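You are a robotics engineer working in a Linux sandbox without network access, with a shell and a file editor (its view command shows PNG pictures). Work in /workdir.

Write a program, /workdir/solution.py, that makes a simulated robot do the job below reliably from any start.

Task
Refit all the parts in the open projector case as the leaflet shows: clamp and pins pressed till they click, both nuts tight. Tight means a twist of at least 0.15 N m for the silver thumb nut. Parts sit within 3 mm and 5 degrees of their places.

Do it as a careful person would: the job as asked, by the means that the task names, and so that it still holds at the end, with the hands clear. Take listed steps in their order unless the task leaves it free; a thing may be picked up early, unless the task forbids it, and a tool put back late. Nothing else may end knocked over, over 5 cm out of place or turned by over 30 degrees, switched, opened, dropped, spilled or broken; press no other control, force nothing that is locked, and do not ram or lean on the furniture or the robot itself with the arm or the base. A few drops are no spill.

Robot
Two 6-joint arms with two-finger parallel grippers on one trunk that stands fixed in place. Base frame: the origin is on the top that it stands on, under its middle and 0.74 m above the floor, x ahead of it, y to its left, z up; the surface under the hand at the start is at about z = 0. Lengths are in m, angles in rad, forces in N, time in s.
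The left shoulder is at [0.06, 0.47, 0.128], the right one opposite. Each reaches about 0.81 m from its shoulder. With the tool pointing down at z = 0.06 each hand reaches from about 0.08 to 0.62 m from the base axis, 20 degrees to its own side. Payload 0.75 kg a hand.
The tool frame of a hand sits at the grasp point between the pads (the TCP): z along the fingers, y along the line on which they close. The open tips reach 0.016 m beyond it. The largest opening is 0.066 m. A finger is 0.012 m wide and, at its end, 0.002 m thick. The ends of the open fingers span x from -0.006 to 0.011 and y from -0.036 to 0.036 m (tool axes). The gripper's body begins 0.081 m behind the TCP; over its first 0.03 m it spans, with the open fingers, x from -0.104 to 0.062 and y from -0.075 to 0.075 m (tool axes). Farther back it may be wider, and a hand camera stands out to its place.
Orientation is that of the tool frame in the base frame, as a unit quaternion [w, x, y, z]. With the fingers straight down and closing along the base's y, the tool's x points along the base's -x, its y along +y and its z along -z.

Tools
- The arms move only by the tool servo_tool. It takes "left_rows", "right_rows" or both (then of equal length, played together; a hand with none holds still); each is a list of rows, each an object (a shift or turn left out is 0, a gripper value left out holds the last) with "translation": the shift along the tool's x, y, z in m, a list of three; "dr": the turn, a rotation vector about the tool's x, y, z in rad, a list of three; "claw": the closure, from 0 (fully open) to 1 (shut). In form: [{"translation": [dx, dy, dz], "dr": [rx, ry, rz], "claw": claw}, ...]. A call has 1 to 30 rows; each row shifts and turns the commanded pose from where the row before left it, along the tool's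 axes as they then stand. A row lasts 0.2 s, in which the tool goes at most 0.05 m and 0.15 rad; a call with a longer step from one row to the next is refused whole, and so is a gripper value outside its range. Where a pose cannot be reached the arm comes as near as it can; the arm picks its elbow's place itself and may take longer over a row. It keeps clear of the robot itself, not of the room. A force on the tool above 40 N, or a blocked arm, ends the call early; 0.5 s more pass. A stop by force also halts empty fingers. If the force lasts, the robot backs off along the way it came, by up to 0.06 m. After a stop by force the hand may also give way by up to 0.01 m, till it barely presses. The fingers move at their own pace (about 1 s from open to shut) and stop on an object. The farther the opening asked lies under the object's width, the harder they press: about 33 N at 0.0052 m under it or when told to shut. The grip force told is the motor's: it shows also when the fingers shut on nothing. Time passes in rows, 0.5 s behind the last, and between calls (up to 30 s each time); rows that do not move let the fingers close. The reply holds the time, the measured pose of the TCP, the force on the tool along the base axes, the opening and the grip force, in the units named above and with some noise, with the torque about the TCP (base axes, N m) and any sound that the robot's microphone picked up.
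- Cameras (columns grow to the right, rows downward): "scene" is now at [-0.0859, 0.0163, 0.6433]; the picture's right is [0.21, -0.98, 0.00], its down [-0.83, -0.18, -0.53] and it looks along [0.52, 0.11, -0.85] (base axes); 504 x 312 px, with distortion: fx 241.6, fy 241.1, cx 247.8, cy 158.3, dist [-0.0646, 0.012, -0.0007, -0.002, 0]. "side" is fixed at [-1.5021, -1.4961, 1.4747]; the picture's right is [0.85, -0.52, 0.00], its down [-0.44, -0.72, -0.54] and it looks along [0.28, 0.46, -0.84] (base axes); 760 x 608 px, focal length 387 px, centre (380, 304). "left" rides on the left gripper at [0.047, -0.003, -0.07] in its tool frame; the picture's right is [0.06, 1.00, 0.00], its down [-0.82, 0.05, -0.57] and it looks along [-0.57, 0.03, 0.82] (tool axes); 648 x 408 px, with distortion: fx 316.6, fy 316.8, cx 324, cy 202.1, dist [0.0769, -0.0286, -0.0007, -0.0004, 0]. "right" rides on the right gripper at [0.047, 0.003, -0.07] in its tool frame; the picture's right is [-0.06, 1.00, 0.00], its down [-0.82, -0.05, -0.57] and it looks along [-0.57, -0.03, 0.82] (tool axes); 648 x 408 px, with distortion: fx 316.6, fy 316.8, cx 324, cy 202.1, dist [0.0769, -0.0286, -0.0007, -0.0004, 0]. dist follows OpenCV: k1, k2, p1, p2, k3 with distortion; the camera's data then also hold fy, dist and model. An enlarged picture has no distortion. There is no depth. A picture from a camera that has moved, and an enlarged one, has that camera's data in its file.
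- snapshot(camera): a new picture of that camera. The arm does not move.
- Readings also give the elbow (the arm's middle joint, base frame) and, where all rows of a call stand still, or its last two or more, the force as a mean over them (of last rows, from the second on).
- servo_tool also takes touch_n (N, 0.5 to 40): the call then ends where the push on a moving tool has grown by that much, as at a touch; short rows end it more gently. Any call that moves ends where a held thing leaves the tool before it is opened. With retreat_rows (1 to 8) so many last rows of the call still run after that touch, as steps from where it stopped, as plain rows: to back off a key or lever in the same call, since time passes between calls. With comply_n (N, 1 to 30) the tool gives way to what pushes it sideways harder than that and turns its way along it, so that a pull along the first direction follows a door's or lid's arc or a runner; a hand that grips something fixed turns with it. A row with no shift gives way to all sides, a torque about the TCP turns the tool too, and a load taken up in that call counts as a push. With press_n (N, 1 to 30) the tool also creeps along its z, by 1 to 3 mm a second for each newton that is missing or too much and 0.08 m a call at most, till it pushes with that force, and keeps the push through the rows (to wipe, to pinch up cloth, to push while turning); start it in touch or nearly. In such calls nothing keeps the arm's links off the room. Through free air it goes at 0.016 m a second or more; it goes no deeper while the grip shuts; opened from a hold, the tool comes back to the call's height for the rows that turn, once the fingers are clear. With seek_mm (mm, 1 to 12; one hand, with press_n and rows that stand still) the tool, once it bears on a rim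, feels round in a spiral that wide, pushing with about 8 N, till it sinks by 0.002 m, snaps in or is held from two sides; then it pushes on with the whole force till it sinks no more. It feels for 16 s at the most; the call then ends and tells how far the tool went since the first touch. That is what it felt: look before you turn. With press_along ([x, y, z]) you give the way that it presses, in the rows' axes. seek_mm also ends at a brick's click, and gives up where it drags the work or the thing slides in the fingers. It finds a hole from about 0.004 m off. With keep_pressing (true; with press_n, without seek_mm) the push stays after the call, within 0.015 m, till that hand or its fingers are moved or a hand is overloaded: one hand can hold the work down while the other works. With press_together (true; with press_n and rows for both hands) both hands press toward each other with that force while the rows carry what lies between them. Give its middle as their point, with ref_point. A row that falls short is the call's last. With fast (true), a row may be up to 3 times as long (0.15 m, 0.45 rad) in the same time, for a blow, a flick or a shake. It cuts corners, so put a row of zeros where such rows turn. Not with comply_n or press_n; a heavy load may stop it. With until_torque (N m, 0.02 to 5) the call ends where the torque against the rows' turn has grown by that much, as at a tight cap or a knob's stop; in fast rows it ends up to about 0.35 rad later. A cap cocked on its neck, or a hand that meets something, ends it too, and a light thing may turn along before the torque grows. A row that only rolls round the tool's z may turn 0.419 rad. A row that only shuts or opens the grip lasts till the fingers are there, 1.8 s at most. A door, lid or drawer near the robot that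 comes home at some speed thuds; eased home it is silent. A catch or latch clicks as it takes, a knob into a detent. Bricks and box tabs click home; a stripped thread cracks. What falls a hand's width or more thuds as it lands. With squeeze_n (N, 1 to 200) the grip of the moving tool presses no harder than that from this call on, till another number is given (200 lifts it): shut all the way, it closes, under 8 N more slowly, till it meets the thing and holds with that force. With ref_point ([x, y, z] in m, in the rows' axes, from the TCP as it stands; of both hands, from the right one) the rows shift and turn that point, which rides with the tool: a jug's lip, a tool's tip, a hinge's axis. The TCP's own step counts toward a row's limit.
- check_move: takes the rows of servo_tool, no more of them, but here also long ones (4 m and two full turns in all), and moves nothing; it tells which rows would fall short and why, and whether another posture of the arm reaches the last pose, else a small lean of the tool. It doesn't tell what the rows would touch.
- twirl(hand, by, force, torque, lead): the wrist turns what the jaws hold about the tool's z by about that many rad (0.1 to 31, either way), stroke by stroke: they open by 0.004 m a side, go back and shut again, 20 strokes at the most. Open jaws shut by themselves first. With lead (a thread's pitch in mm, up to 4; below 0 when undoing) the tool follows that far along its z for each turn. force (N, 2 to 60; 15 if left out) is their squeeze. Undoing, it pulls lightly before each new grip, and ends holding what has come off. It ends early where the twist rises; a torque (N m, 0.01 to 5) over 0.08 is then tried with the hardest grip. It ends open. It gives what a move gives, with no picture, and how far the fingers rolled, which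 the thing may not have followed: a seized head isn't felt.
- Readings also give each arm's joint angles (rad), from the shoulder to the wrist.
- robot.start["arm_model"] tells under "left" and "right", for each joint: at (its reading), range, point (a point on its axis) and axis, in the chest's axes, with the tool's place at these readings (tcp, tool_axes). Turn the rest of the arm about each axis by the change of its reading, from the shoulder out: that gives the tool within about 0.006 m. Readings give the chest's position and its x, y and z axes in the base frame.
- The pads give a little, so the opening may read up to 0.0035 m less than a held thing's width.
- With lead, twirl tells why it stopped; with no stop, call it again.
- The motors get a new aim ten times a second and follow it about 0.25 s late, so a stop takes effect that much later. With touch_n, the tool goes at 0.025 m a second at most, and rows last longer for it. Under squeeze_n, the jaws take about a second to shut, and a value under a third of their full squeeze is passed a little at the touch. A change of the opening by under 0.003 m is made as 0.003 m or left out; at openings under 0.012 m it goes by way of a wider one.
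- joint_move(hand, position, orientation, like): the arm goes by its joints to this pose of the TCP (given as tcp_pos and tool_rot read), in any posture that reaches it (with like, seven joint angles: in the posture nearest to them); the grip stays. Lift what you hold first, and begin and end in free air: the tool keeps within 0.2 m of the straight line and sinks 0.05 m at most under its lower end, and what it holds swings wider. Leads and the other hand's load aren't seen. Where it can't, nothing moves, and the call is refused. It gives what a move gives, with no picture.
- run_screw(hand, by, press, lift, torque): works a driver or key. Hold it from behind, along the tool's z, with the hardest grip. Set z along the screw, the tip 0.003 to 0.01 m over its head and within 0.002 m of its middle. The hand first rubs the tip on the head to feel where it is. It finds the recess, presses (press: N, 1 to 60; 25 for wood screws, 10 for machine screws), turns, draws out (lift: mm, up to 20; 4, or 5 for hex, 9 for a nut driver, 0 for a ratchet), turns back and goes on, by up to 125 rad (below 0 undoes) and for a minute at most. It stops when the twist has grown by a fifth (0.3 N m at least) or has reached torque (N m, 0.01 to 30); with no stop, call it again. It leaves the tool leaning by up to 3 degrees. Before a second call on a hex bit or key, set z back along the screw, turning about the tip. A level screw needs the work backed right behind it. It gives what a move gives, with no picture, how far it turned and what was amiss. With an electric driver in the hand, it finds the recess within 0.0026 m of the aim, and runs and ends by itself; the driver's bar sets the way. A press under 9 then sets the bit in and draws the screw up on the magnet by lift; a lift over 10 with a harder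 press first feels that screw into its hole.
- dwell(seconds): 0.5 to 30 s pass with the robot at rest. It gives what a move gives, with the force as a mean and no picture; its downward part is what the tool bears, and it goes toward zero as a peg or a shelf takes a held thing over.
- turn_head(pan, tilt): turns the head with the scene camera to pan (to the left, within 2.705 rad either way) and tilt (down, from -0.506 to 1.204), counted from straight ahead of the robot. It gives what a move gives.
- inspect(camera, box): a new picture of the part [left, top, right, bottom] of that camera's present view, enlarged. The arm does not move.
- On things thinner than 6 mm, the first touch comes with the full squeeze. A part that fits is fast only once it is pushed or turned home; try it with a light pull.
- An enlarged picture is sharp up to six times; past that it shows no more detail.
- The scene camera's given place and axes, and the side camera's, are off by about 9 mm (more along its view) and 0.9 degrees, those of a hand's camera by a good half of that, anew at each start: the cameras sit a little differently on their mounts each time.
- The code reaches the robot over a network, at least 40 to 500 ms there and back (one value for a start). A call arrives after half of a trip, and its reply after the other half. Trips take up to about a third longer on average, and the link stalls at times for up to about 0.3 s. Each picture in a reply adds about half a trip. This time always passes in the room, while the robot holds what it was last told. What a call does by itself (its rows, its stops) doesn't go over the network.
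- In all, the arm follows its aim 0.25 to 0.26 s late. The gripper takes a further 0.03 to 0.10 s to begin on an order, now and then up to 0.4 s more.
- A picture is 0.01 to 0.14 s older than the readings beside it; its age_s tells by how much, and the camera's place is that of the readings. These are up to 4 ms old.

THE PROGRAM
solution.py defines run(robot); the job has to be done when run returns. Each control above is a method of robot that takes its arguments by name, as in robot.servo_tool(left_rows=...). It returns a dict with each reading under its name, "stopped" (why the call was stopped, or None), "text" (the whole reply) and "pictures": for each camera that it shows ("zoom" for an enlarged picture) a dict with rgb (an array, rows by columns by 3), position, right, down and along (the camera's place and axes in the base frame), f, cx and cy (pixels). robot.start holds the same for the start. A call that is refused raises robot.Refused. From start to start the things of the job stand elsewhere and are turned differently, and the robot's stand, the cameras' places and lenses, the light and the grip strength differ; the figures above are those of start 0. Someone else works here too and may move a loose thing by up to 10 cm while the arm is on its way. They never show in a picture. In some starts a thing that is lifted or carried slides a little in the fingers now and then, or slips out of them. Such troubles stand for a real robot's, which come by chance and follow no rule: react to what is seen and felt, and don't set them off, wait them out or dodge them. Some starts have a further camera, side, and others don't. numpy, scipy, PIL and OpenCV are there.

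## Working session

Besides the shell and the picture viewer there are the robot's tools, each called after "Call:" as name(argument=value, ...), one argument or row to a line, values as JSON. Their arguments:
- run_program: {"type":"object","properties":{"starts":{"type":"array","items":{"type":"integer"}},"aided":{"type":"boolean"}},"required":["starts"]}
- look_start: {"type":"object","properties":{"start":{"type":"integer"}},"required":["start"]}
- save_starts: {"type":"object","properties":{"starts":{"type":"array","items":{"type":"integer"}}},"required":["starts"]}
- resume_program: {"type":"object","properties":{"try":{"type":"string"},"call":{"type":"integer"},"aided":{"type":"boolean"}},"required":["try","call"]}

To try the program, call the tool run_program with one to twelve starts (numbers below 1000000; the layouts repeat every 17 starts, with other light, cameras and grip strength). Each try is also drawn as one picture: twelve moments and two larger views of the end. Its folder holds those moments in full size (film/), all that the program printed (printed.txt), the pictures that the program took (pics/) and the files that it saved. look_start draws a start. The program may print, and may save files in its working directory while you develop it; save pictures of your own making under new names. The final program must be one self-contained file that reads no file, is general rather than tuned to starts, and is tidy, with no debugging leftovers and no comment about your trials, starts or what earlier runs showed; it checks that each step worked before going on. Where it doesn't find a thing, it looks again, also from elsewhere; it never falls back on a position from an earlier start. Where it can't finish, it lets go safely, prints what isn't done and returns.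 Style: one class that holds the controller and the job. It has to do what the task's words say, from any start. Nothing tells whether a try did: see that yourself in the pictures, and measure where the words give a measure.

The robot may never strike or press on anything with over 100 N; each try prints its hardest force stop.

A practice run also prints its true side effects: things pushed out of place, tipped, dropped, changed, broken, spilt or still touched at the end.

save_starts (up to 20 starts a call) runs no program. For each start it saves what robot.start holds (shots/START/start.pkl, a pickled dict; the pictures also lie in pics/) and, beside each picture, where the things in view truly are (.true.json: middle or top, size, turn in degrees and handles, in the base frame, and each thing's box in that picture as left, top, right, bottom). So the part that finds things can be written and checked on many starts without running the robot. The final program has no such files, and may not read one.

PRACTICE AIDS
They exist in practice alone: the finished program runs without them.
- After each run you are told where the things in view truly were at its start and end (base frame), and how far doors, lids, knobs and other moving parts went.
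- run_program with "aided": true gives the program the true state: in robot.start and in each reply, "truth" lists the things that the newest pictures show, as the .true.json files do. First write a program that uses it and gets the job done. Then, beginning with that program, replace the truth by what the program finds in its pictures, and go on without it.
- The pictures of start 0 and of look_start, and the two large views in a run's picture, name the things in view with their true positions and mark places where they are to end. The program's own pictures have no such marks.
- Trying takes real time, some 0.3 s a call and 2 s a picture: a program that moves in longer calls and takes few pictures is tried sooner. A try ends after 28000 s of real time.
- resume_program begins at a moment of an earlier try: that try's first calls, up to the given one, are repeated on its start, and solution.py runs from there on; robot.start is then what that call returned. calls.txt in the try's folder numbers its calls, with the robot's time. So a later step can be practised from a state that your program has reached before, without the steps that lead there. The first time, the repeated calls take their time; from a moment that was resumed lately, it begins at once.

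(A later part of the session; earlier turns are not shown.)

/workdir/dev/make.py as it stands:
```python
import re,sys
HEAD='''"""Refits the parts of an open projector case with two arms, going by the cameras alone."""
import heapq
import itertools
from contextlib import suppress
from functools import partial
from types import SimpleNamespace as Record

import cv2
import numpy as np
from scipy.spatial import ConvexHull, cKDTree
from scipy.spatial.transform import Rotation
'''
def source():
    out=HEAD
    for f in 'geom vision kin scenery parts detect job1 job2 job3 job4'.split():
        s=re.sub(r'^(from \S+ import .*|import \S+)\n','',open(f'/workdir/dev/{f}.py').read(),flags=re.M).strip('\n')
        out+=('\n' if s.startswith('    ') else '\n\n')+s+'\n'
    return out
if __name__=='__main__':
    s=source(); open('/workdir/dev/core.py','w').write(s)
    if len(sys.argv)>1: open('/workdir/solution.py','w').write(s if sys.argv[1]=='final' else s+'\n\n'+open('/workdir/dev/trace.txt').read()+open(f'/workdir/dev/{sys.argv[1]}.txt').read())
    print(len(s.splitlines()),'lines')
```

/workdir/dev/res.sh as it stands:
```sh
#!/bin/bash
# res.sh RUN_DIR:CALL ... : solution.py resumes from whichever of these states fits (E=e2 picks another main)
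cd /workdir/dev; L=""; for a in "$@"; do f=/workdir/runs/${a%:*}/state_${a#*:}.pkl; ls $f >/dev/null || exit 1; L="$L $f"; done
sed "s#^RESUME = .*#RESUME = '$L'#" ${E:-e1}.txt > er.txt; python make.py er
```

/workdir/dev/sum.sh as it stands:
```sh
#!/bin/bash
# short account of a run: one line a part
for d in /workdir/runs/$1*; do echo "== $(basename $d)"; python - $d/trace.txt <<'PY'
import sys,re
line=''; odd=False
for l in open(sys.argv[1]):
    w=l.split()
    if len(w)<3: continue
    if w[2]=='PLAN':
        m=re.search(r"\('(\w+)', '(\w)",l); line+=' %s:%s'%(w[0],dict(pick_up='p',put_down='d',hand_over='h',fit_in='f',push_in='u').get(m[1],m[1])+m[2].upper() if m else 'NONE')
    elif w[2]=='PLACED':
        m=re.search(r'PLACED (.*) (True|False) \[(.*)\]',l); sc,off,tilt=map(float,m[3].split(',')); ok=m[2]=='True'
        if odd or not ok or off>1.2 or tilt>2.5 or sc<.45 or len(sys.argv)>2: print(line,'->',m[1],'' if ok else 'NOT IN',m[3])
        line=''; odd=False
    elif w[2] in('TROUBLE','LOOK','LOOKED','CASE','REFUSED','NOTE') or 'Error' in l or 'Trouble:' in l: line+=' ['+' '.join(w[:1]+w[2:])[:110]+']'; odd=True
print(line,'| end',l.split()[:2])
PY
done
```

```bash
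cd /workdir/dev; head -c 29000 job4.py
```

```text
    # ------------------------------------------------------------ handling a part

    def look_at(self, arm, part, mm, degrees):
        """Measures a part that this arm does not hold with its camera. Tells whether it was there."""
        kind, T = part.kind, part.T
        view = self.hand_view(arm, apply(T, kind.model.corners))
        under = self.drawing(view, [part])
        covariance = upright_spread(T, mm, degrees, kind.model.middle)
        found = judge(view, kind.model, T, covariance, under, (24, 14, 8, 5, 4))
        if found.quality < 0.55:
            middle = apply(T, kind.model.middle)
            rests = [shift(*middle) @ turn('z', a) @ shift(*-middle) @ T for a in range(-24, 25, 6)]
            tries = search(view, kind.model, rests, pixels(view, [middle]), 70, 1.0)
            found = max([found] + best_fits(view, kind.model, tries, under, 2, mm, degrees), key=lambda f: f.quality)
        lies = self.other(arm).part is not part and not part.done
        if lies and kind.oblong and abs(T[2, 0]) > 0.9:
            across = found.T @ shift(*kind.model.middle) @ turn('x', 90) @ shift(*-kind.model.middle)
            found = max(found, judge(view, kind.model, across, upright_spread(across, mm, degrees, kind.model.middle),
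                                     under, (24, 14, 8, 5, 4)), key=lambda f: f.quality)
        part.quality = found.quality
        if found.quality < 0.33:
            return False
        part.T = (self.rested(view, kind, found, under) if lies else found).T
        return True

    def look_at_load(self, arm, case=None):
        """Measures how a part sits in the hand, with the hand's camera and the scene camera. It is taken to have
        kept still, or else to have slid without turning, unless the pictures clearly say otherwise."""
        part, tool = arm.part, tool_at(arm, arm.q)
        model, T = part.kind.model, tool @ arm.hold
        views = [self.hand_view(arm, apply(T, model.corners)), self.scene_view(apply(T, model.corners))]
        views[1].doubt = 1.5
        if case is not None:
            views[1].T, views[1].doubt = case @ inverse(self.case.T) @ views[1].T, 0.6
        unders = [self.drawing(view, [part]) for view in views]

        def refined(start, mm, degrees, reaches):
            A = adjoint(inverse(start) @ tool @ shift(*TIP))
            return fit(views, model, start, A @ spread(mm, degrees) @ A.T, reaches, unders, rough=0.25)

        firm = refined(T, (0.6, 0.4, 0.6), (1, 1, 0.7), (12, 6, 4))
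        slid = max((refined(shift(0, 0, -drop) @ T, (2.5, 0.5, 2.5), (1, 1.2, 0.7), (24, 14, 8, 5, 4))
                    for drop in (1, 5)), key=lambda f: f.score)
        turned = refined(T, (4, 0.5, 4), (2, 10, 1.5), (24, 14, 8, 5, 4))
        for angles in (range(-48, 49, 12), range(60, 301, 15)):
            if max(firm.score, slid.score, turned.score) < (0.55 if 0 in angles else 0.45):
                slips = [shift(0, 0, -drop) @ tool @ shift(*TIP) @ turn('y', a) @ shift(*-TIP) @ arm.hold
                         for drop in (0, 4) for a in angles]
                turned = max([turned] + [refined(slip, (4, 0.5, 4), (2, 10, 1.5), (24, 12, 6, 4)) for slip in slips],
                             key=lambda f: f.score * min(1, f.count / max(firm.count, 1)) ** 0.5)
        found = max((firm, 0), (slid, 0.015), (turned, 0.05), key=lambda pair: pair[0].score - pair[1])[0]
        arm.hold, part.T = inverse(tool) @ found.T, found.T
        return found.score

    def confirm(self, arm, part, point):
        """Makes sure that a part, and that point of it, are still about where they were."""
        before = apply(part.T, point)
        if not self.look_at(arm, part, 3, 5):
            self.doubt(part)
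            raise Trouble(f'the {part.name} is not where it was')
        if np.linalg.norm(apply(part.T, point) - before) > 12:
            raise Trouble(f'the {part.name} has moved')

    def close_in(self, part, step):
        """Brings the open hand around a part, looking on the way, and shuts it."""
        arm, grasp = step.arm, step.grasp
        part.T = step.P
        for back in (22, 8):
            self.confirm(arm, part, grasp.middle)
            self.settle(arm, part.T @ grasp.T @ shift(0, 0, -back), 1.2, pace=12)
        self.slide(arm, part.T @ grasp.T, 4, free=False)
        short = self.miss(arm, part.T @ grasp.T)[2]
        if abs(short) > 2:
            self.slide(arm, shift(0, 0, 0.8 * short) @ part.T @ grasp.T, 4, free=False)
        self.servo(arm, [{'claw': 1.0}])
        self.servo(arm, [{}, {}])
        if not max(grasp.width - 4.5, 0.6) < arm.gap < grasp.width + 3:
            grasp.cost += 3
            self.open_to(arm, step.gap)
            self.slide(arm, part.T @ grasp.T @ shift(0, 0, -HOVER), 12)
            self.doubt(part)
            raise Trouble(f'the fingers did not get the {part.name}')
        hold = inverse(tool_at(arm, arm.q)) @ part.T
        middle, axis = apply(hold, grasp.middle), hold[:3, :3] @ grasp.axis
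        square = pose(rotation_of(np.cross(axis, Y) * np.sign(axis[1])))
        arm.part, arm.width, arm.grip, arm.mishaps = part, grasp.width, arm.gap, 0
        arm.hold = shift(*middle * (1, 0, 1)) @ square @ shift(*-middle) @ hold

    def forget(self, part):
        part.T, part.done, part.pending = None, False, None

    def doubt(self, part, strongly=True):
        """Notes that a loose part may not be where it seemed to be."""
        if all(arm.part is not part for arm in self.arms):
            self.phantoms += [(part.kind, apply(part.T, part.kind.model.middle))] * bool(strongly)
            self.forget(part)

    def pick_up(self, part, step):
        arm = step.arm
        self.park(self.other(arm))
        self.open_to(arm, step.gap)
        self.travel(arm, self.reach(arm, step.T @ shift(0, 0, -HOVER), margin=0))
        self.close_in(part, step)
        low = tool_at(arm, arm.q)
        if self.slide(arm, shift(0, 0, HOVER) @ low, 12)[f'{arm.hand}_ft_force'][2] < -10:
            self.regain_track(arm)
            self.slide(arm, low, 5, free=False)
            self.let_go(arm, step.gap, low @ shift(0, 0, -HOVER))
            self.doubt(part)
            raise Trouble(f'what the fingers got is too heavy for the {part.name}')
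        self.check_grip(arm)
        self.look_at_load(arm)

    def holds(self, arm):
        return arm.gap > max(arm.grip - 2.5, 0.6 * arm.grip)

    def check_grip(self, arm):
        if not self.holds(arm):
            raise Trouble(f'the {arm.part.name} has slipped out')

    def let_go(self, arm, gap, away, **options):
        """Opens the hand and draws it back to the pose `away`."""
        arm.part = None
        self.open_to(arm, gap)
        self.slide(arm, away, 10, early=1, **options)

    def put_down(self, part, step):
        arm = step.arm
        self.park(self.other(arm))
        self.travel(arm, self.reach(arm, shift(0, 0, step.lift) @ step.T, margin=0))
        self.check_grip(arm)
        self.look_at_load(arm)
        T = step.P @ inverse(arm.hold)
        if arm.mishaps:
            self.settle(arm, shift(0, 0, 30) @ T, 1.5, pace=12)
            self.touch_down(arm, T)
        else:
            self.settle(arm, shift(0, 0, 7) @ T, 1.5, pace=12)
            self.slide(arm, shift(0, 0, -1.5) @ T, 3, free=False)
        self.let_go(arm, step.gap + 6, shift(0, 0, step.lift) @ T)
        part.T = step.P
        if not self.look_at(arm, part, 2, 4):
            self.forget(part)

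    def touch_down(self, arm, T):
        """Lowers the tool over T in short steps till it sinks no more."""
        heights = [np.inf] * 3
        while len(heights) < 30 and not heights[-3] - heights[-1] < 1.5:
            heights.append(-self.miss(arm, T)[2])
            self.slide(arm, shift(0, 0, heights[-1] - 4) @ T, 4, free=False)

    def shift_aside(self, part, step):
        arm, middle, before = step.arm, part.kind.model.middle, part.T
        self.park(self.other(arm))
        self.open_to(arm, 40)
        self.travel(arm, self.reach(arm, step.over @ step.T, margin=0))
        self.confirm(arm, part, middle)
        off = shift(*apply(part.T, middle) - apply(before, middle))
        self.open_to(arm, step.gap)
        self.slide(arm, step.over @ off @ step.start, 10, early=1)
        self.settle(arm, shift(0, 0, 3) @ off @ step.start, 3)
        self.forget(part)
        self.open_to(arm, 0)
        self.slide(arm, off @ step.end, 4, free=False, early=1)
        self.let_go(arm, step.gap, step.over @ off @ step.end, free=False)

    def hand_over(self, part, step):
        taker, giver = step.arm, self.other(step.arm)
        self.park(taker)
        self.travel(giver, self.reach(giver, step.giving, margin=0))
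        self.check_grip(giver)
        before = giver.hold
        self.look_at_load(giver)
        giver.hold = giver.hold @ inverse(step.giving @ before) @ step.P
        step.P = part.T = tool_at(giver, giver.q) @ giver.hold
        hover = self.reach(taker, step.P @ step.grasp.T @ shift(0, 0, -HOVER), margin=0)
        if hover is None or angle(step.P @ step.grasp.T, step.T) > 12:
            raise Trouble(f'the {part.name} has turned in the fingers')
        self.open_to(taker, step.gap)
        self.travel(taker, hover)
        self.close_in(part, step)
        self.let_go(giver, step.release, tool_at(giver, giver.q) @ shift(0, 0, -HOVER))
        self.park(giver)
        self.check_grip(taker)
        self.look_at_load(taker)

    # ------------------------------------------------------------ fitting a part in

    def take_aim(self, arm, step):
        """Measures the case and the held part. Gives the tool's pose with the part in its place."""
        self.check_grip(arm)
        case = self.sight_case(self.hand_view(arm))
        self.look_at_load(arm, case)
        place = step.P if case is None else case @ inverse(self.case.T) @ step.P
        return place @ inverse(arm.hold)

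    def fit_in(self, part, step):
        arm, kind = step.arm, part.kind
        self.park(self.other(arm))
        self.travel(arm, self.reach(arm, shift(0, 0, step.lift) @ step.T, margin=0))
        T = self.take_aim(arm, step)
        if angle(T, step.T) > 6 or np.linalg.norm(T[:3, 3] - step.T[:3, 3]) > 8:
            return
        foot = apply(arm.hold, kind.model.middle * (1, 1, 0) + kind.model.corners.min(0) * Z)
        self.settle(arm, shift(0, 0, kind.entry + 9) @ T, 1.0, foot, 10)
        for _ in range(3):
            T, self.heard = self.take_aim(arm, step), ''
            self.settle(arm, shift(0, 0, kind.entry + 3) @ T, 0.7, foot, 3)
            if self.insert(arm, T, kind, foot):
                break
            self.slide(arm, shift(0, 0, kind.entry + 9) @ T, 5)
        else:
            arm.mishaps += 1
            self.slide(arm, shift(0, 0, step.lift) @ T, 10)
            raise Trouble(f'the {part.name} does not go in')
        arm.part, part.T, home = None, step.P, -2 < self.miss(arm, T, foot)[2] < 3
        if kind.fixing == 'thread':
            step.action, part.pending = self.screw_down, step
        else:
            part.done = True
            self.let_go(arm, step.gap, shift(0, 0, step.lift) @ tool_at(arm, arm.q))
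            if not kind.fixing or (kind.fixing == 'friction' and not home and not self.push_in(arm, part)):
                self.check_place(arm, part)

    def insert(self, arm, T, kind, foot):
        """Tells whether the held part went in, with a click if it is of that kind."""
        try:
            if not self.lower(arm, T, kind, foot):
                return False
            if kind.fixing in ('click', 'friction'):
                self.press_home(arm, T, foot, kind)
        except Trouble:
            if not (kind.fixing == 'click' and self.clicked()):
                raise
        return kind.fixing != 'click' or self.clicked()

    def lower(self, arm, T, kind, foot):
        """Feels the held part into its guides with a light push, and shifts it about where it sticks too early.
        Tells whether it went in."""
        lowest, stuck, centre, drift, aside = np.inf, 0, np.zeros(3), np.zeros(3), np.zeros(3)
        for _ in range(70):
            place = -self.miss(arm, T, foot)
            if place[2] < lowest - 0.7:
                centre = place * (1, 1, 0) if stuck > 2 else centre
                lowest, stuck = place[2], 0
            else:
                stuck += 1
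            inside = place[2] < (kind.entry - 2.5 if kind.fixing else 2.5)
            if self.clicked() or place[2] < -1.5 or (inside and stuck > 1) or stuck > 22:
                return inside or self.clicked()
            drift = np.clip(drift + 0.4 * (place - centre - aside) * (1, 1, 0), -1.5, 1.5)
            aside = 0.62 * np.sqrt(max(stuck - 1, 0)) * np.array([np.cos(0.9 * stuck), np.sin(0.9 * stuck), 0])
            self.slide(arm, shift(*centre + aside - drift + (place[2] - 3.2) * Z) @ T, 3, free=False, early=1)
        return False

    def press_home(self, arm, T, point, kind):
        """Presses down, harder whenever the tool sinks no more, till there is a click or the push is at its limit.
        Gives how high the tool then stands above T."""
        force, push, height = 6, 0, -self.miss(arm, T, point)[2]
        with suppress(Overload):
            while force < 34 and height > -6 and not self.clicked() \
                    and push < (33 if kind.fixing == 'click' or height > 1.5 else 22):
                push = self.bear_down(arm, T, force, point)[f'{arm.hand}_ft_force'][2]
                before, height = height, -self.miss(arm, T, point)[2]
                force += (4 if push < 20 else 2) * (before - height < 0.8)
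            self.bear_down(arm, T, 0, point)
        return -self.miss(arm, T, point)[2]

    def push_in(self, arm, part):
        """Pushes on the top of a part that sits tight in its guides, with the shut fingertips. Tells whether it
        then stands as low as it should."""
        case, hover = self.sight_case(self.hand_view(arm)), tool_at(arm, arm.q)
        top = apply((self.case.T if case is None else case) @ part.place, part.kind.model.corners.max(0) * Z)
        corners = self.finger.model.corners * (1, 0, 1)
        heights = apply(hover, corners)[:, 2]
        tip = corners[heights < heights.min() + 1].mean(0)
        T, self.heard = shift(*top - apply(hover, tip)) @ hover, ''
        self.open_to(arm, 0)
        self.settle(arm, shift(0, 0, 8) @ T, 0.8, tip)
        height = self.press_home(arm, T, tip, part.kind)
        self.slide(arm, hover, 10, early=1)
        self.open_to(arm, 40)
        return abs(height) < 2.5

    def clicked(self):
        return 'snap' in self.heard or 'click' in self.heard

    def screw_down(self, part, step):
        """Runs a nut that sits on its stud down the thread, stroke by stroke, and tightens it well over
        the need. If that is in doubt, or comes sooner than the thread lets expect, a second grip has to show it too."""
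        arm, limit, tight = step.arm, 0.1, 0
        self.open_to(arm, step.gap + 2)
        if np.linalg.norm(self.miss(arm, step.T)) > 30:
            self.park(self.other(arm))
            self.travel(arm, self.reach(arm, shift(0, 0, step.lift) @ step.T, margin=0))
        for stroke in range(20):
            if not tight:
                self.grip_nut(part, step)
                if stroke == 0:
                    self.bear_down(arm, tool_at(arm, arm.q), 0.5, TIP * Z)
                by = 2.7 - arm.q[5] * arm.signs[5]
                if not self.roll(arm, by, 0.2 if stroke < 6 else 0.1, until_torque=limit)['stopped']:
                    continue
            self.grip_nut(part, step)
            twist = self.tighten(arm)
            tight = tight + 1 + (stroke > 5 and twist > 0.25) if twist > 0.2 else 0
            limit += 0.02 * (not tight)
            if tight > 1:
                break
        part.done, part.pending = tight > 1, None if tight > 1 else step
        self.let_go(arm, step.gap, shift(0, 0, step.lift) @ tool_at(arm, arm.q))
        if not part.done:
            raise Trouble(f'the {part.name} does not get tight')

    def grip_nut(self, part, step):
        """Turns the open hand back, centres it on a nut that sits on its stud, and shuts it."""
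        arm, place = step.arm, self.case.T @ part.place

        def centred():
            upright = levelled(tool_at(arm, arm.q) @ DOWN, 0) @ DOWN
            return pose(upright[:3, :3], np.r_[part.T[:2, 3], place[2, 3] + TIP[2] + 10])

        def on_stud():
            part.T = shift(*part.T[:2, 3], place[2, 3] + 3)
            return self.look_at(arm, part, 3, 1.5) and np.linalg.norm((part.T - place)[:2, 3]) < 10

        self.open_to(arm, step.gap + 2)
        miss = self.miss(arm, centred(), TIP * Z)
        if np.hypot(*miss[:2]) > 3.5 and miss[2] > -12:
            self.settle(arm, centred(), 2, TIP * Z)
        self.roll(arm, -2.7 - arm.q[5] * arm.signs[5], 0.41)
        if not on_stud():
            part.T = place
        self.settle(arm, centred(), 0.8, TIP * Z)
        self.relax(arm)
        self.servo(arm, [{'claw': 1.0}])
        if not 20 < arm.gap < 28:
            self.let_go(arm, step.gap + 10, shift(0, 0, step.lift) @ tool_at(arm, arm.q))
            if not on_stud():
                self.forget(part)
            raise Trouble(f'the fingers did not get the {part.name}')

    def tighten(self, arm):
        """Turns a nut on slowly while it stays between the pads. Gives the twist that it has borne."""
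        start, gap, twists, most = tool_at(arm, arm.q), arm.gap, [0.0] * 2, 0.0
        while len(twists) < 32 and most < 0.25 and arm.gap > gap - 0.8 \
                and np.linalg.norm(self.miss(arm, start, TIP * Z)) < 2.5:
            twists.append(self.roll(arm, 0.022, 0.03)[f'{arm.hand}_moment'] @ -tool_at(arm, arm.q)[:3, 2])
            most = max(most, np.mean(twists[-3:]))
        return most

    def check_place(self, arm, part):
        """Makes sure, with the hand's camera and the scene camera, that a part sits in its place."""
        case = self.sight_case(self.hand_view(arm))
        case, model = self.case.T if case is None else case, part.kind.model
        corners = apply(part.T, model.corners)
        views = [self.hand_view(arm, corners), self.scene_view(corners)]
        views[0].T, views[0].doubt, views[1].doubt = self.case.T @ inverse(case) @ views[0].T, 0.5, 0.6
        unders = [self.drawing(view, [part]) for view in views]

        def refined(start, mm, degrees, reaches):
            return fit(views, model, start, upright_spread(start, mm, degrees, model.middle), reaches, unders, rough=0.25)

        firm = refined(part.T, (0.5, 0.5, 0.3), 1, (8, 5, 4))
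        fits = [refined(shift(0, 0, up) @ part.T, 3, 6, (24, 14, 8, 5, 4)) for up in (4, part.kind.entry)]
        fits = [found for found in fits if (apply(found.T, model.middle) - apply(part.T, model.middle))[2] > 1]
        loose = max(fits + [refined(part.T, (3, 3, 0.3), (1, 1, 6), (24, 14, 8, 5, 4))], key=lambda f: f.score)
        found = loose if loose.score > firm.score + 0.04 else firm
        off = np.linalg.norm(apply(found.T, model.middle) - apply(part.T, model.middle))
        tilt = np.degrees(np.arccos(min(1, found.T[:3, 2] @ part.T[:3, 2]))) if part.kind.round else angle(found.T, part.T)
        if found.score < 0.35:
            self.forget(part)
        elif off > 2.7 or tilt > 4.5:
            part.T, part.done = found.T, False
        return found.score, off, tilt

    # ------------------------------------------------------------ looking again

    def track_case(self, view):
        """Follows the case, and the parts in it, if it has been moved."""
        fitted = [part for part in self.parts if part.done or part.pending]
        found = judge(view, self.case.model, self.case.T, spread((3, 3, 0.1), (0.02, 0.02, 1)),
                      self.drawing(view, [self.case]), (10, 5, 3))
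        if found.score < 0.45:
            under = self.drawing(view, [self.case, *fitted])
            near = np.linalg.norm(ground_of(view) - self.case.T[:3, 3], axis=-1) < 300
            found = max([found] + find_board(view, self.case.model, FLOOR, near, under), key=lambda f: f.score)
        move = levelled(found.T, FLOOR) @ inverse(self.case.T)
        corners = apply(self.case.T, self.case.model.corners)
        if found.score > 0.4 and np.abs(apply(move, corners) - corners).max() > 1.0:
            for thing in (self.case, *fitted):
                thing.T = move @ thing.T

    def look_round(self, wanted):
        """Checks all that the scene camera sees, and searches ever harder till the wanted parts are found."""
        for arm in self.arms:
            self.park(arm)
        view = self.whole_view()
        self.track_case(view)
        for part in self.parts:
            if part.T is not None and not part.done and not part.pending:
                model = part.kind.model
                found = judge(view, model, part.T, spread(2, 3), self.drawing(view, [part]), (6, 4, 3))
                moved_by = np.linalg.norm(apply(found.T, model.middle) - apply(part.T, model.middle))
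                if found.share > 0.5 and (found.quality < 0.3 or moved_by > 2.5):
                    self.forget(part)

        def missing():
            for part, twin in itertools.combinations(self.parts, 2):
                if part.kind is twin.kind and part.T is None and not twin.done:
                    part.T, twin.T = twin.T, None
            return any(part.T is None for part in wanted)

        self.find_parts(view, self.parts, 2)
        for arm in self.arms:
            for q in self.lookouts(arm, view) if missing() else ():
                self.travel(arm, q)
                self.find_parts(self.hand_view(arm), self.parts, 2)
                if not missing():
                    break
            self.park(arm)
        if missing():
            self.phantoms.clear()
            self.find_parts(view, wanted, 3)
        self.mark_strange(view)

    def lookouts(self, arm, overview):
        """Joint readings from which a hand's camera sees its side of the table, first what the scene camera misses."""
        grid = np.array(list(itertools.product(range(40, 760, 30), range(-440, 720, 30), [5])), float)
        grid = grid[self.on_table(grid, 20) & (grid[:, 1] * np.sign(arm.shoulder[1]) > -60)]
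        drawn, uv = self.drawing(overview), pixels(overview, grid)
        u, v = np.clip(uv, 0, overview.size - 1).astype(int).T
        worth = 1 + 8.0 * ((drawn.face[v, u] > 0) | (np.abs(uv - np.c_[u, v]).max(1) > 1))
        points, options = self.obstacles(arm=self.other(arm)), []
        for _ in range(3000):
            q = self.viewpoint(arm, grid[self.random.integers(len(grid))], (240, 340), 40)
            if q is not None and len(options) < 80 and self.room(arm, q, arm.gap, points, 50) >= 50:
                p = apply(inverse(tool_at(arm, q) @ mount_of(arm)), grid)
                options.append((q, (np.abs(p[:, 0]) < 0.8 * p[:, 2]) & (np.abs(p[:, 1] + 0.3 * p[:, 2]) < 0.26 * p[:, 2])
                                & (np.linalg.norm(p, axis=1) < 430)))
        for _ in range(min(10, len(options))):
            q, seen = max(options, key=lambda option: worth[option[1]].sum())
            worth[seen] *= 0.15
            yield q

    # ------------------------------------------------------------ the job

    def get_ready(self):
        for arm in self.arms[::-1]:
            if tool_at(arm, arm.q)[2, 3] < 190:
                self.slide(arm, shift(0, 0, 200 - tool_at(arm, arm.q)[2, 3]) @ tool_at(arm, arm.q), 30)
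            self.park(arm)
        if self.case.T is None:
            self.survey()
        for arm in self.arms[::-1]:
            self.calibrate_arm(arm)
        if any(part.T is None for part in self.parts):
            self.look_round(self.parts)
        return True

    def regroup(self):
        """After a trouble: notes a lost part, and takes the hands out of tight places."""
        for arm in self.arms:
            self.servo(arm, [{}])
            arm.mishaps += 1
            if arm.part and not self.holds(arm):
                part, arm.part = arm.part, None
                if self.other(arm).part is not part:
                    self.forget(part)
            T, points = tool_at(arm, arm.q), self.obstacles(arm=self.other(arm))
            if self.room(arm, arm.q, arm.gap, points, 10, load=True) < 10:
                ways = [shift(0, 0, 45) @ T] + ([] if arm.part else [T @ shift(0, 0, -45)])
                ways = [(self.room(arm, q, arm.gap, points, 30, load=True), k) for k, way in enumerate(ways)
                        for q in [self.reach(arm, way, arm.q, 0)] if q is not None]
                if ways:
                    self.slide(arm, T @ shift(0, 0, -45) if max(ways)[1] else shift(0, 0, 45) @ T, 8, early=1)

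    def advance(self, part):
        """Takes the next step with a part."""
        if part.done:
            return True
        if part.T is None:
            self.look_round([part])
        if part.T is None:
            raise Trouble(f'the {part.name} is not to be found')
        self.track_case(self.scene_view(apply(self.case.T, self.case.model.corners)))
        step = part.pending or self.plan(part)
        if step is None:
            self.doubt(part, part.quality < 0.5)
            raise Trouble(f'there is no way to bring the {part.name} to its place')
        step.action(part, step)
        return part.done

    def withdraw(self):
        """Puts down what the hands still hold, and takes them out of the way."""
        for arm in self.arms:
            step = arm.part and self.shedding(arm, self.obstacles([arm.part]))
            if step:
                self.put_down(arm.part, step)
        for arm in self.arms:
            self.park(arm)
        return True

    def persist(self, action, patience):
        """Repeats an action till it tells that it is done. Tells whether it came to that."""
        troubled = False
        for _ in range(3 * patience):
            try:
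                if troubled:
                    self.regroup()
                troubled = False
                if action():
                    return True
            except (Trouble, self.robot.Refused) as trouble:
                self.complain(trouble)
                troubled, patience = True, patience - 1
                if not patience:
                    break
        return False

    def complain(self, trouble):
        print(f'Trouble: {trouble}.')

    def work(self):
        if self.persist(self.get_ready, 3):
            for part in self.parts:
                if not self.persist(partial(self.advance, part), 8):
                    break
        self.persist(self.withdraw, 3)
        undone = [part.name for part in self.parts if not part.done]
        print('Not fitted: ' + ', '.join(undone) + '.' if undone else 'All parts are fitted.')


def run(robot):
    Refitter(robot).work()
```

```bash
cd /workdir/dev; tail -c +29001 job4.py; cat trace.txt e1.txt
```

```text
# ================================================================ development wrapper
import pickle, time, traceback, os
np.set_printoptions(precision=1, suppress=True, linewidth=200)
LOG = open('trace.txt', 'w', buffering=1)
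JOINTS = open('joints.txt', 'w', buffering=1)
os.makedirs('ov', exist_ok=True)


class Proxy:
    def __init__(self, robot, start, n):
        self.real, self.start, self.n, self.Refused, self.truth, self.t = robot, start, n, robot.Refused, {}, 0

    def __getattr__(self, name):
        def call(**kw):
            try:
                r = getattr(self.real, name)(**kw)
            except self.Refused as e:
                say('REFUSED', name, str(e)[:200])
                raise
            finally:
                self.n += 1
            self.t = r.get('time_s', self.t)
            for t in r.get('truth', []):
                self.truth[t['name']] = t
            if name != 'inspect':
                self.last = r
                rows = kw.get('left_rows') or kw.get('right_rows')
                hand = kw.get('hand') or ('left' if 'left_rows' in kw else 'right')
                rest = {k: v for k, v in kw.items() if k not in ('left_rows', 'right_rows', 'position', 'orientation', 'hand', 'like')}
                words = [l for l in r['text'].splitlines() if l.split(':')[0] not in r and l.strip()]
                if hand + '_tcp_pos' in r:
                    say('  .', name[:5], hand[0], len(rows) if rows else '', rest or '', np.array(r[hand + '_tcp_pos']) * 1000, 'F', np.array(r[hand + '_ft_force']), 'Mz %.2f' % r[hand + '_moment'][2] if 'until_torque' in kw or abs(r[hand + '_moment'][2]) > .08 else '',
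                        'gap %.1f' % (r[hand + '_finger_gap'] * 1000), 'g', r[hand + '_gripper_force'], r['stopped'] or '', ' | '.join(words)[:400],
                        {k: v for k, v in r.items() if 'sound' in k or 'heard' in k} or '')
            return r
        return call


def say(*a):
    print(P.n, '%.0f' % P.t, *[x for x in a if not (isinstance(x, str) and x == '')], file=LOG)


def brief(T):
    s = step_of(T)
    return '%s %s' % (s[:3], np.degrees(s[3:]))


def picture(view, shown, tag):
    im = (255 * (view.rgb / 255.) ** 0.7).astype(np.uint8)
    for (model, T, under), col in zip(shown, ((0, 255, 0), (255, 0, 255), (0, 200, 255))):
        for u in outline(view, model, T, under, gap=4).uv:
            x, y = np.round(u).astype(int)
            im[y:y + 2, x:x + 2] = col
    cv2.putText(im, tag, (4, 20), 0, 0.7, (255, 255, 0), 2)
    cv2.imwrite(f'ov/{tag}.jpg', im[:, :, ::-1], [1, 88])


ARM = 'command errors covariance sightings sag sense adrift hold q gap width grip'.split()


class Traced(Refitter):
    def dump(self, tag):
        state = dict(start=self.robot.start, n=P.n, parts=[{k: v for k, v in vars(p).items() if k not in ('kind', 'place', 'name', 'pending')} for p in self.parts],
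                     arms=[({k: v for k, v in vars(a).items() if k not in ('part', 'limbs', 'foot')}, a.part and self.parts.index(a.part), a.foot.T) for a in self.arms],
                     things=[t.T for t in (self.case, self.leaflet, self.rack, self.mat)],
                     rest={k: getattr(self, k) for k in ('walls', 'strange', 'scene', 'casts', 'phantoms') if k != 'phantoms'})
        pickle.dump(state, open(f'state_{P.n}.pkl', 'wb'))
        say('STATE', tag, *[np.round(a.friction / FRICTION, 1) for a in self.arms])

    def restore(self, state):
        for p, d in zip(self.parts, state['parts']):
            vars(p).update(d)
        for a, (d, k, T) in zip(self.arms, state['arms']):
            vars(a).update(d)
            a.command = d['command']
            a.part, a.foot.T = None if k is None else self.parts[k], T
        for t, T in zip((self.case, self.leaflet, self.rack, self.mat), state['things']):
            t.T = T
        vars(self).update(state['rest'])

    def snap(self, *a):
        view = super().snap(*a)
        self.seen = getattr(self, 'seen', [])[-3:] + [view]
        pickle.dump((cv2.imencode('.png', view.rgb)[1], view.f, view.centre, view.T, view.cast), open(f'ov/{P.n}.pkl', 'wb'))
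        return view

    def plan(self, part):
        self.dump(part.name)
        t = time.time()
        step = super().plan(part)
        say('PLAN', part.name, step and (step.action.__name__, step.arm.hand, 'cost %.1f' % getattr(step, 'cost', 0), 'tilt %.0f' % np.degrees(np.arccos(min(1, -step.T[2, 2]))), 'gap', getattr(step, 'gap', 0)), '%.0fs' % (time.time() - t))
        return step

    def sight_case(self, view):
        before = view.T
        case = super().sight_case(view)
        say('case', view.arm.hand[0], 'None' if case is None else 'cam moved %s rest %s' % (brief(inverse(before) @ view.T), brief(inverse(self.case.T) @ case)))
        picture(view, [(self.case.model, self.case.T if case is None else case, self.drawing(view, [self.case]))], f'{P.n}case')
        return case

    def sight_fingers(self, arm):
        ok = super().sight_fingers(arm)
        say('fingers', arm.hand[0], ok, arm.errors[6:9], np.degrees(arm.errors[9:12]))
        view = self.seen[-1]
        view.T = mount_of(arm)
        picture(view, [(m, T, None) for m, T in self.fingers(np.eye(4), 60)], f'{P.n}fingers')
        return ok

    def look_at(self, arm, part, *a):
        before = part.T
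        found = super().look_at(arm, part, *a)
        say('look', part.name, found, '%.2f' % part.quality, brief(inverse(before) @ part.T))
        view = self.seen[-1]
        picture(view, [(part.kind.model, part.T, self.drawing(view, [part]))], f'{P.n}look')
        return found

    def look_at_load(self, arm, *a):
        before, part = arm.hold, arm.part
        found = super().look_at_load(arm, *a)
        say('load %.2f' % found, brief(inverse(shift(*TIP)) @ arm.hold @ inverse(before) @ shift(*TIP)))
        for k, view in enumerate(self.seen[-2:]):
            picture(view, [(part.kind.model, part.T, self.drawing(view, [part]))], f'{P.n}load{k}')
        return found

    def check_place(self, arm, part):
        r = super().check_place(arm, part)
        say('PLACED', part.name, part.done, np.round(r, 2).tolist(), self.true_miss(part))
        for k, view in enumerate(self.seen[-2:]):
            if part.T is not None:
                picture(view, [(part.kind.model, part.T, self.drawing(view, [part]))], f'{P.n}place{k}')

    def fit_in(self, part, step):
        super().fit_in(part, step)
        if part.done and part.kind.fixing:
            say('PLACED', part.name, True, [1, 0, 0])

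    def screw_down(self, part, step):
        super().screw_down(part, step)
        say('PLACED', part.name, True, [1, 0, 0])

    def true_miss(self, part):
        return ''

    def complain(self, trouble):
        say('TROUBLE', trouble)

    def track_case(self, view):
        before = self.case.T
        super().track_case(view)
        if before is not self.case.T:
            say('CASE MOVED', brief(inverse(before) @ self.case.T))

    def look_round(self, wanted):
        say('LOOK ROUND, missing', [p.name for p in self.parts if p.T is None])
        super().look_round(wanted)
        say('LOOKED ROUND, missing', [p.name for p in self.parts if p.T is None])

    def whole_view(self):
        view = super().whole_view()
        pickle.dump((cv2.imencode('.png', view.rgb)[1], view.f, view.centre, view.T, view.cast), open(f'ov/{P.n}.pkl', 'wb'))
        return view

    def run_through(self, arm, *a, **k):
        r = super().run_through(arm, *a, **k)
        if True:
            print(arm is self.arms[1], *joints_for(arm, arm.command, arm.q), *arm.q, *r[arm.hand + '_ft_force'], *r[arm.hand + '_moment'], file=JOINTS)
        return r

    def bear_down(self, arm, T, force, point):
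        r = super().bear_down(arm, T, force, point)
        say('  bear', force, self.miss(arm, T, point))
        return r

    def slide(self, arm, T, *a, **k):
        reply = super().slide(arm, T, *a, **k)
        say('  miss', self.miss(arm, T), 'deg %.1f' % angle(T, tool_at(arm, arm.q)))
        return reply


def begin(robot, resume=None):
    global P
    if resume and robot.start['time_s'] > 1:
        states = [pickle.load(open(r, 'rb')) for r in resume.split()]
        state = min(states, key=lambda s: sum(np.abs(np.array(robot.start[d['hand'] + '_joint angles'])[d['used']] - d['q']).sum() for d, _, _ in s['arms']))
        P = Proxy(robot, state['start'], state['n'])
        job = Traced(P)
        job.restore(state)
    else:
        P = Proxy(robot, robot.start, 0)
        job = Traced(P)
    return job


def run(robot):
    job = begin(robot, RESUME)
    try:
        main(job)
    except Exception:
        say(traceback.format_exc())
        print(traceback.format_exc()[-90:])
    job.dump('end')




RESUME = None


def main(job):
    if P.n:
        job.get_ready = lambda: True
    job.work()
    for arm in job.arms:
        say('ARM', arm.hand, np.degrees(arm.errors[:6]), arm.errors[6:9], np.degrees(arm.errors[9:12]), arm.errors[12:15], np.degrees(arm.errors[15:]))
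```

```bash
cd /workdir/dev; export OMP_NUM_THREADS=1 OPENBLAS_NUM_THREADS=1; ./res.sh 026_start7:1000; ls /workdir/runs | tail -20; sed -n 285,300p job1.py; sed -n 1,80p job2.py
```

```text
2494 lines
025_start7
026_start2
026_start3
026_start5
026_start6
026_start7
026_start8
027_start7
028_start10
028_start2
028_start5
028_start8
028_start9
029_start7
030_start8
031_start12
031_start14
031_start16
031_start9
fake
            ups = [S[:3, :3] @ rest[2, :3] for S in kind.symmetries]
            up = found.T[:3, :3] @ max(ups, key=lambda u: found.T[2, :3] @ u)
            if up[2] > 0.975:
                sideways = up @ found.T[:3, 2] if kind.round else 0
                up = up if not kind.round or abs(sideways) > 0.9 else \
                    unit(Z + (sideways - found.T[2, 2]) * found.T[:3, 2])
                T = shift(*middle) @ pose(rotation_of(np.cross(up, Z))) @ shift(*-middle) @ found.T
                drop = apply(T, kind.model.corners)[:, 2].min() - self.support(middle)
                T = shift(*(middle - view.T[:3, 3]) * drop / (view.T[2, 3] - middle[2])) @ T
                flat = judge(view, kind.model, T, upright_spread(T, (2, 2, 0.3), (0.4, 0.4, 3), kind.model.middle),
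                             under, (4, 3))
                if abs(drop) < 0.03 * np.linalg.norm(middle - view.T[:3, 3]) and flat.quality > 0.93 * found.quality:
                    return flat
        return found

    def mark_strange(self, view):

    # ------------------------------------------------------------ keeping clear

    def obstacles(self, without=(), arm=None):
        """Points on all things that lie or stand about, and on an arm if one is given. They are set a little
        low, so that the fingertips may come close to what a part lies on."""
        things = [self.case, self.leaflet, self.rack, self.mat, *self.fixtures]
        clouds = [apply(thing.T, thing.cloud) for thing in things if thing.T is not None] + [self.strange, self.trunk]
        held = [each.part for each in self.arms]
        clouds += [apply(part.T, part.kind.cloud) for part in self.parts
                   if part.T is not None and part not in without and (part not in held or arm and part is arm.part)]
        if arm:
            clouds += [apply(T, limb.cloud) for limb, T in self.limbs(arm, arm.q)[:3]]
            clouds.append(apply(tool_at(arm, arm.q), self.hand_cloud(arm.gap)))
        points = np.concatenate(clouds) - (0, 0, 2)
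        return points[points[:, 2] > 0].astype(np.float32)

    def hand_cloud(self, gap):
        finger = self.finger.cloud + (0, gap / 2, 0)
        return np.r_[finger, finger * (1, -1, 1), self.palm.cloud]

    def hand_room(self, T, gap, points, most):
        """How far a hand at T stays from points; its body is given more room than its fingers."""
        local = apply(inverse(T), within(points, apply(T, self.palm.box), most + 6))
        most = distance(self.palm.solid, local, most + 6) - 6
        local[:, 1] = np.abs(local[:, 1]) - gap / 2
        return distance(self.finger.solid, local, most) if most > 0 else most

    def open_room(self, corners):
        """How far points stay from the table and the walls."""
        return min([corners[:, 2].min() + 2] + [offset - 5 - (corners @ normal).max() for normal, offset in self.walls])

    def room(self, arm, q, gap, points, most, load=False):
        """How far an arm with these joint readings, and its load if asked for, stays from everything."""
        limbs = self.limbs(arm, q)
        T, finger = limbs[3][1], self.finger.model.corners + (0, gap / 2, 0)
        most = min(most, self.open_room(apply(T, np.r_[finger, finger * (1, -1, 1), self.palm.model.corners])))
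        if most > 0:
            most = self.hand_room(T, gap, points, most)
        if most > 0:
            most = self.hand_room(T, gap, np.concatenate([apply(F, limb.cloud) for limb, F in limbs[:2]]), most)
        bodies = [(limb.model, limb.solid, F) for limb, F in limbs[1:3]]
        if load and arm.part:
            bodies.append((arm.part.kind.model, arm.part.kind.solid, T @ arm.hold))
        for model, solid, F in bodies:
            if most > 0:
                corners = apply(F, model.corners)
                near = within(points, corners, most)
                if model is arm.limbs[1].model:
                    near = near[near[:, 2] > 85]
                most = distance(solid, apply(inverse(F), near), min(most, self.open_room(corners)))
        return most

    def reach(self, arm, T, near=None, margin=0.1):
        """Joint readings for a tool pose that the arm can take with ease, or None."""
        q = readings_for(arm, T, near)
        if q is None or (q < arm.limits[:, 0] + margin).any() or (q > arm.limits[:, 1] - margin).any():
            return None
        return q if q[2] > 0.3 + 2 * margin and q[4] > 0.15 + 2 * margin else None

    def way(self, arm, goal):
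        """Joint readings along a free way to the goal."""
        points = self.obstacles(arm=self.other(arm))

        def room(q):
            return self.room(arm, q, arm.gap, points, 18, load=True)

        def span(a, b):
            return np.linalg.norm((b - a) * (480, 480, 380, 200, 240, 130))

        def free(a, b):
            length = span(a, b)
            ends, count = (0.7 * room(a) - 1, 0.7 * room(b) - 1), int(length / 22) + 2
            shares = sorted(np.arange(1, count) / count, key=lambda s: abs(s - 0.5))
            return all(room(a + (b - a) * s) >= min(16, ends[0] + 0.08 * s * length, ends[1] + 0.08 * (1 - s) * length)
                       for s in shares)

        def higher(q, lift):
            T = tool_at(arm, q)
            inward = unit((arm.shoulder - T[:3, 3]) * (1, 1, 0))
```

Call:
resume_program(
  try="026_start7",
  call=1000,
  aided=true,
)

```text
start 7: the program ran to its end; ended at 2145 s after 571 calls; force stops 0; side effects: none; picture: runs/032_start7/film.png
truly, at the start (base frame, m): open projector case middle [0.368, 0.262, 0.038], turned -88.0 degrees; blue fresnel lens middle [0.247, 0.514, 0.034], turned -89.0 degrees; red heat glass middle [0.245, 0.602, 0.034], turned -89.0 degrees; green picture panel middle [0.247, 0.47, 0.034], turned -89.0 degrees; yellow fresnel lens middle [0.246, 0.558, 0.034], turned -89.0 degrees; orange folding mirror middle [0.333, 0.515, 0.034], turned -89.0 degrees; white air filter middle [0.331, 0.603, 0.033], turned -89.0 degrees; cooling fan middle [0.599, 0.578, 0.025], turned -178.0 degrees; brown power board middle [0.467, 0.586, 0.01], turned 14.0 degrees; finned lamp block middle [0.145, 0.627, 0.025], turned 11.0 degrees; light funnel middle [0.603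, 0.665, 0.024], turned 149.0 degrees; lens barrel middle [0.266, 0.015, 0.035], turned -162.0 degrees; optics cover middle [0.432, -0.018, 0.01], turned -91.0 degrees; green main board middle [0.647, 0.012, 0.009], turned 57.0 degrees; round speaker middle [0.608, -0.113, 0.012], turned -159.0 degrees; round speaker middle [0.463, -0.135, 0.012], turned -14.0 degrees
truly, at the end (base frame, m): open projector case middle [0.368, 0.262, 0.038], turned -87.0 degrees; red heat glass middle [0.422, 0.285, 0.034], turned -87.0 degrees; green picture panel middle [0.423, 0.261, 0.034], turned -87.0 degrees; yellow fresnel lens middle [0.425, 0.237, 0.034], turned -87.0 degrees; orange folding mirror middle [0.428, 0.165, 0.034], turned -42.0 degrees; white air filter middle [0.344, 0.406, 0.033], turned -88.0 degrees; cooling fan middle [0.345, 0.373, 0.033], turned -87.0 degrees; brown power board middle [0.274, 0.262, 0.034], turned -178.0 degrees; finned lamp block middle [0.417, 0.397, 0.033], turned -87.0 degrees; light funnel middle [0.419, 0.352, 0.032], turned -87.0 degrees; lens barrel middle [0.301, 0.159, 0.035], turned -87.0 degrees; optics cover middle [0.424, 0.274, 0.07], turned 92.0 degrees; green main board middle [0.322, 0.264, 0.037], turned 93.0 degrees; round speaker middle [0.28, 0.336, 0.02], turned -122.0 degrees; round speaker middle [0.277, 0.388, 0.02], turned 156.0 degrees; white lens clamp middle [0.298, 0.159, 0.039], turned -87.0 degrees
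All parts are fitted.
```

```bash
cd /workdir/dev; ./sum.sh 032; grep -E "PLAN|TROUBLE|PLACED|CASE MOVED|LOOK" /workdir/runs/032_start7/trace.txt | cut -c1-160
```

```text
== 032_start7
 1001:shift_asideR [1014 LOOK ROUND, missing ['main board']] [1033 LOOKED ROUND, missing []] 1034:pR 1051:dR 1065:pL 1087:fL -> main board  0.78, 0.19, 0.14
 | end ['1571', '2145']
1001 0 PLAN main board ('shift_aside', 'right', 'cost 0.0', 'tilt 48', 'gap', 66.0) 10s
1014 1337 LOOK ROUND, missing ['main board']
1033 1343 LOOKED ROUND, missing []
1034 1343 PLAN main board ('pick_up', 'right', 'cost 4.4', 'tilt 45', 'gap', 39.0) 2s
1051 1375 PLAN main board ('put_down', 'right', 'cost 4.6', 'tilt 45', 'gap', 31.0) 2s
1065 1396 PLAN main board ('pick_up', 'left', 'cost 1.6', 'tilt 0', 'gap', 39.0) 1s
1087 1425 PLAN main board ('fit_in', 'left', 'cost 1.0', 'tilt 0', 'gap', 31.0) 0s
1109 1446 PLACED main board True [0.78, 0.19, 0.14]
1110 1446 PLAN first pin ('pick_up', 'right', 'cost 5.3', 'tilt 10', 'gap', 19.6) 24s
1129 1495 PLAN first pin ('hand_over', 'left', 'cost 4.3', 'tilt 45', 'gap', 24.4) 8s
1153 1536 PLAN first pin ('fit_in', 'left', 'cost 2.3', 'tilt 0', 'gap', 20.4) 0s
1181 1570 PLACED first pin True [1, 0, 0]
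1182 1570 PLAN second pin ('pick_up', 'right', 'cost 4.4', 'tilt 7', 'gap', 19.6) 17s
1199 1607 PLAN second pin ('hand_over', 'left', 'cost 4.7', 'tilt 45', 'gap', 24.4) 7s
1223 1645 PLAN second pin ('fit_in', 'left', 'cost 2.1', 'tilt 0', 'gap', 20.4) 1s
1247 1675 PLACED second pin True [1, 0, 0]
1248 1675 PLAN cover ('pick_up', 'left', 'cost 2.6', 'tilt 23', 'gap', 25.0) 2s
1265 1695 PLAN cover ('fit_in', 'left', 'cost 2.0', 'tilt 23', 'gap', 17.0) 0s
1291 1722 PLACED cover True [0.75, 0.74, 0.18]
1292 1722 PLAN first nut ('pick_up', 'left', 'cost 1.3', 'tilt 0', 'gap', 39.4) 1s
1309 1743 PLAN first nut ('fit_in', 'left', 'cost 1.3', 'tilt 0', 'gap', 31.4) 0s
1415 1918 PLACED first nut True [1, 0, 0]
1416 1918 PLAN second nut ('pick_up', 'right', 'cost 1.3', 'tilt 0', 'gap', 39.4) 3s
1433 1943 PLAN second nut ('put_down', 'right', 'cost 3.3', 'tilt 0', 'gap', 31.4) 1s
1443 1956 PLAN second nut ('pick_up', 'left', 'cost 1.1', 'tilt 1', 'gap', 39.4) 1s
1459 1978 PLAN second nut ('fit_in', 'left', 'cost 1.4', 'tilt 0', 'gap', 31.4) 0s
1569 2139 PLACED second nut True [1, 0, 0]
```

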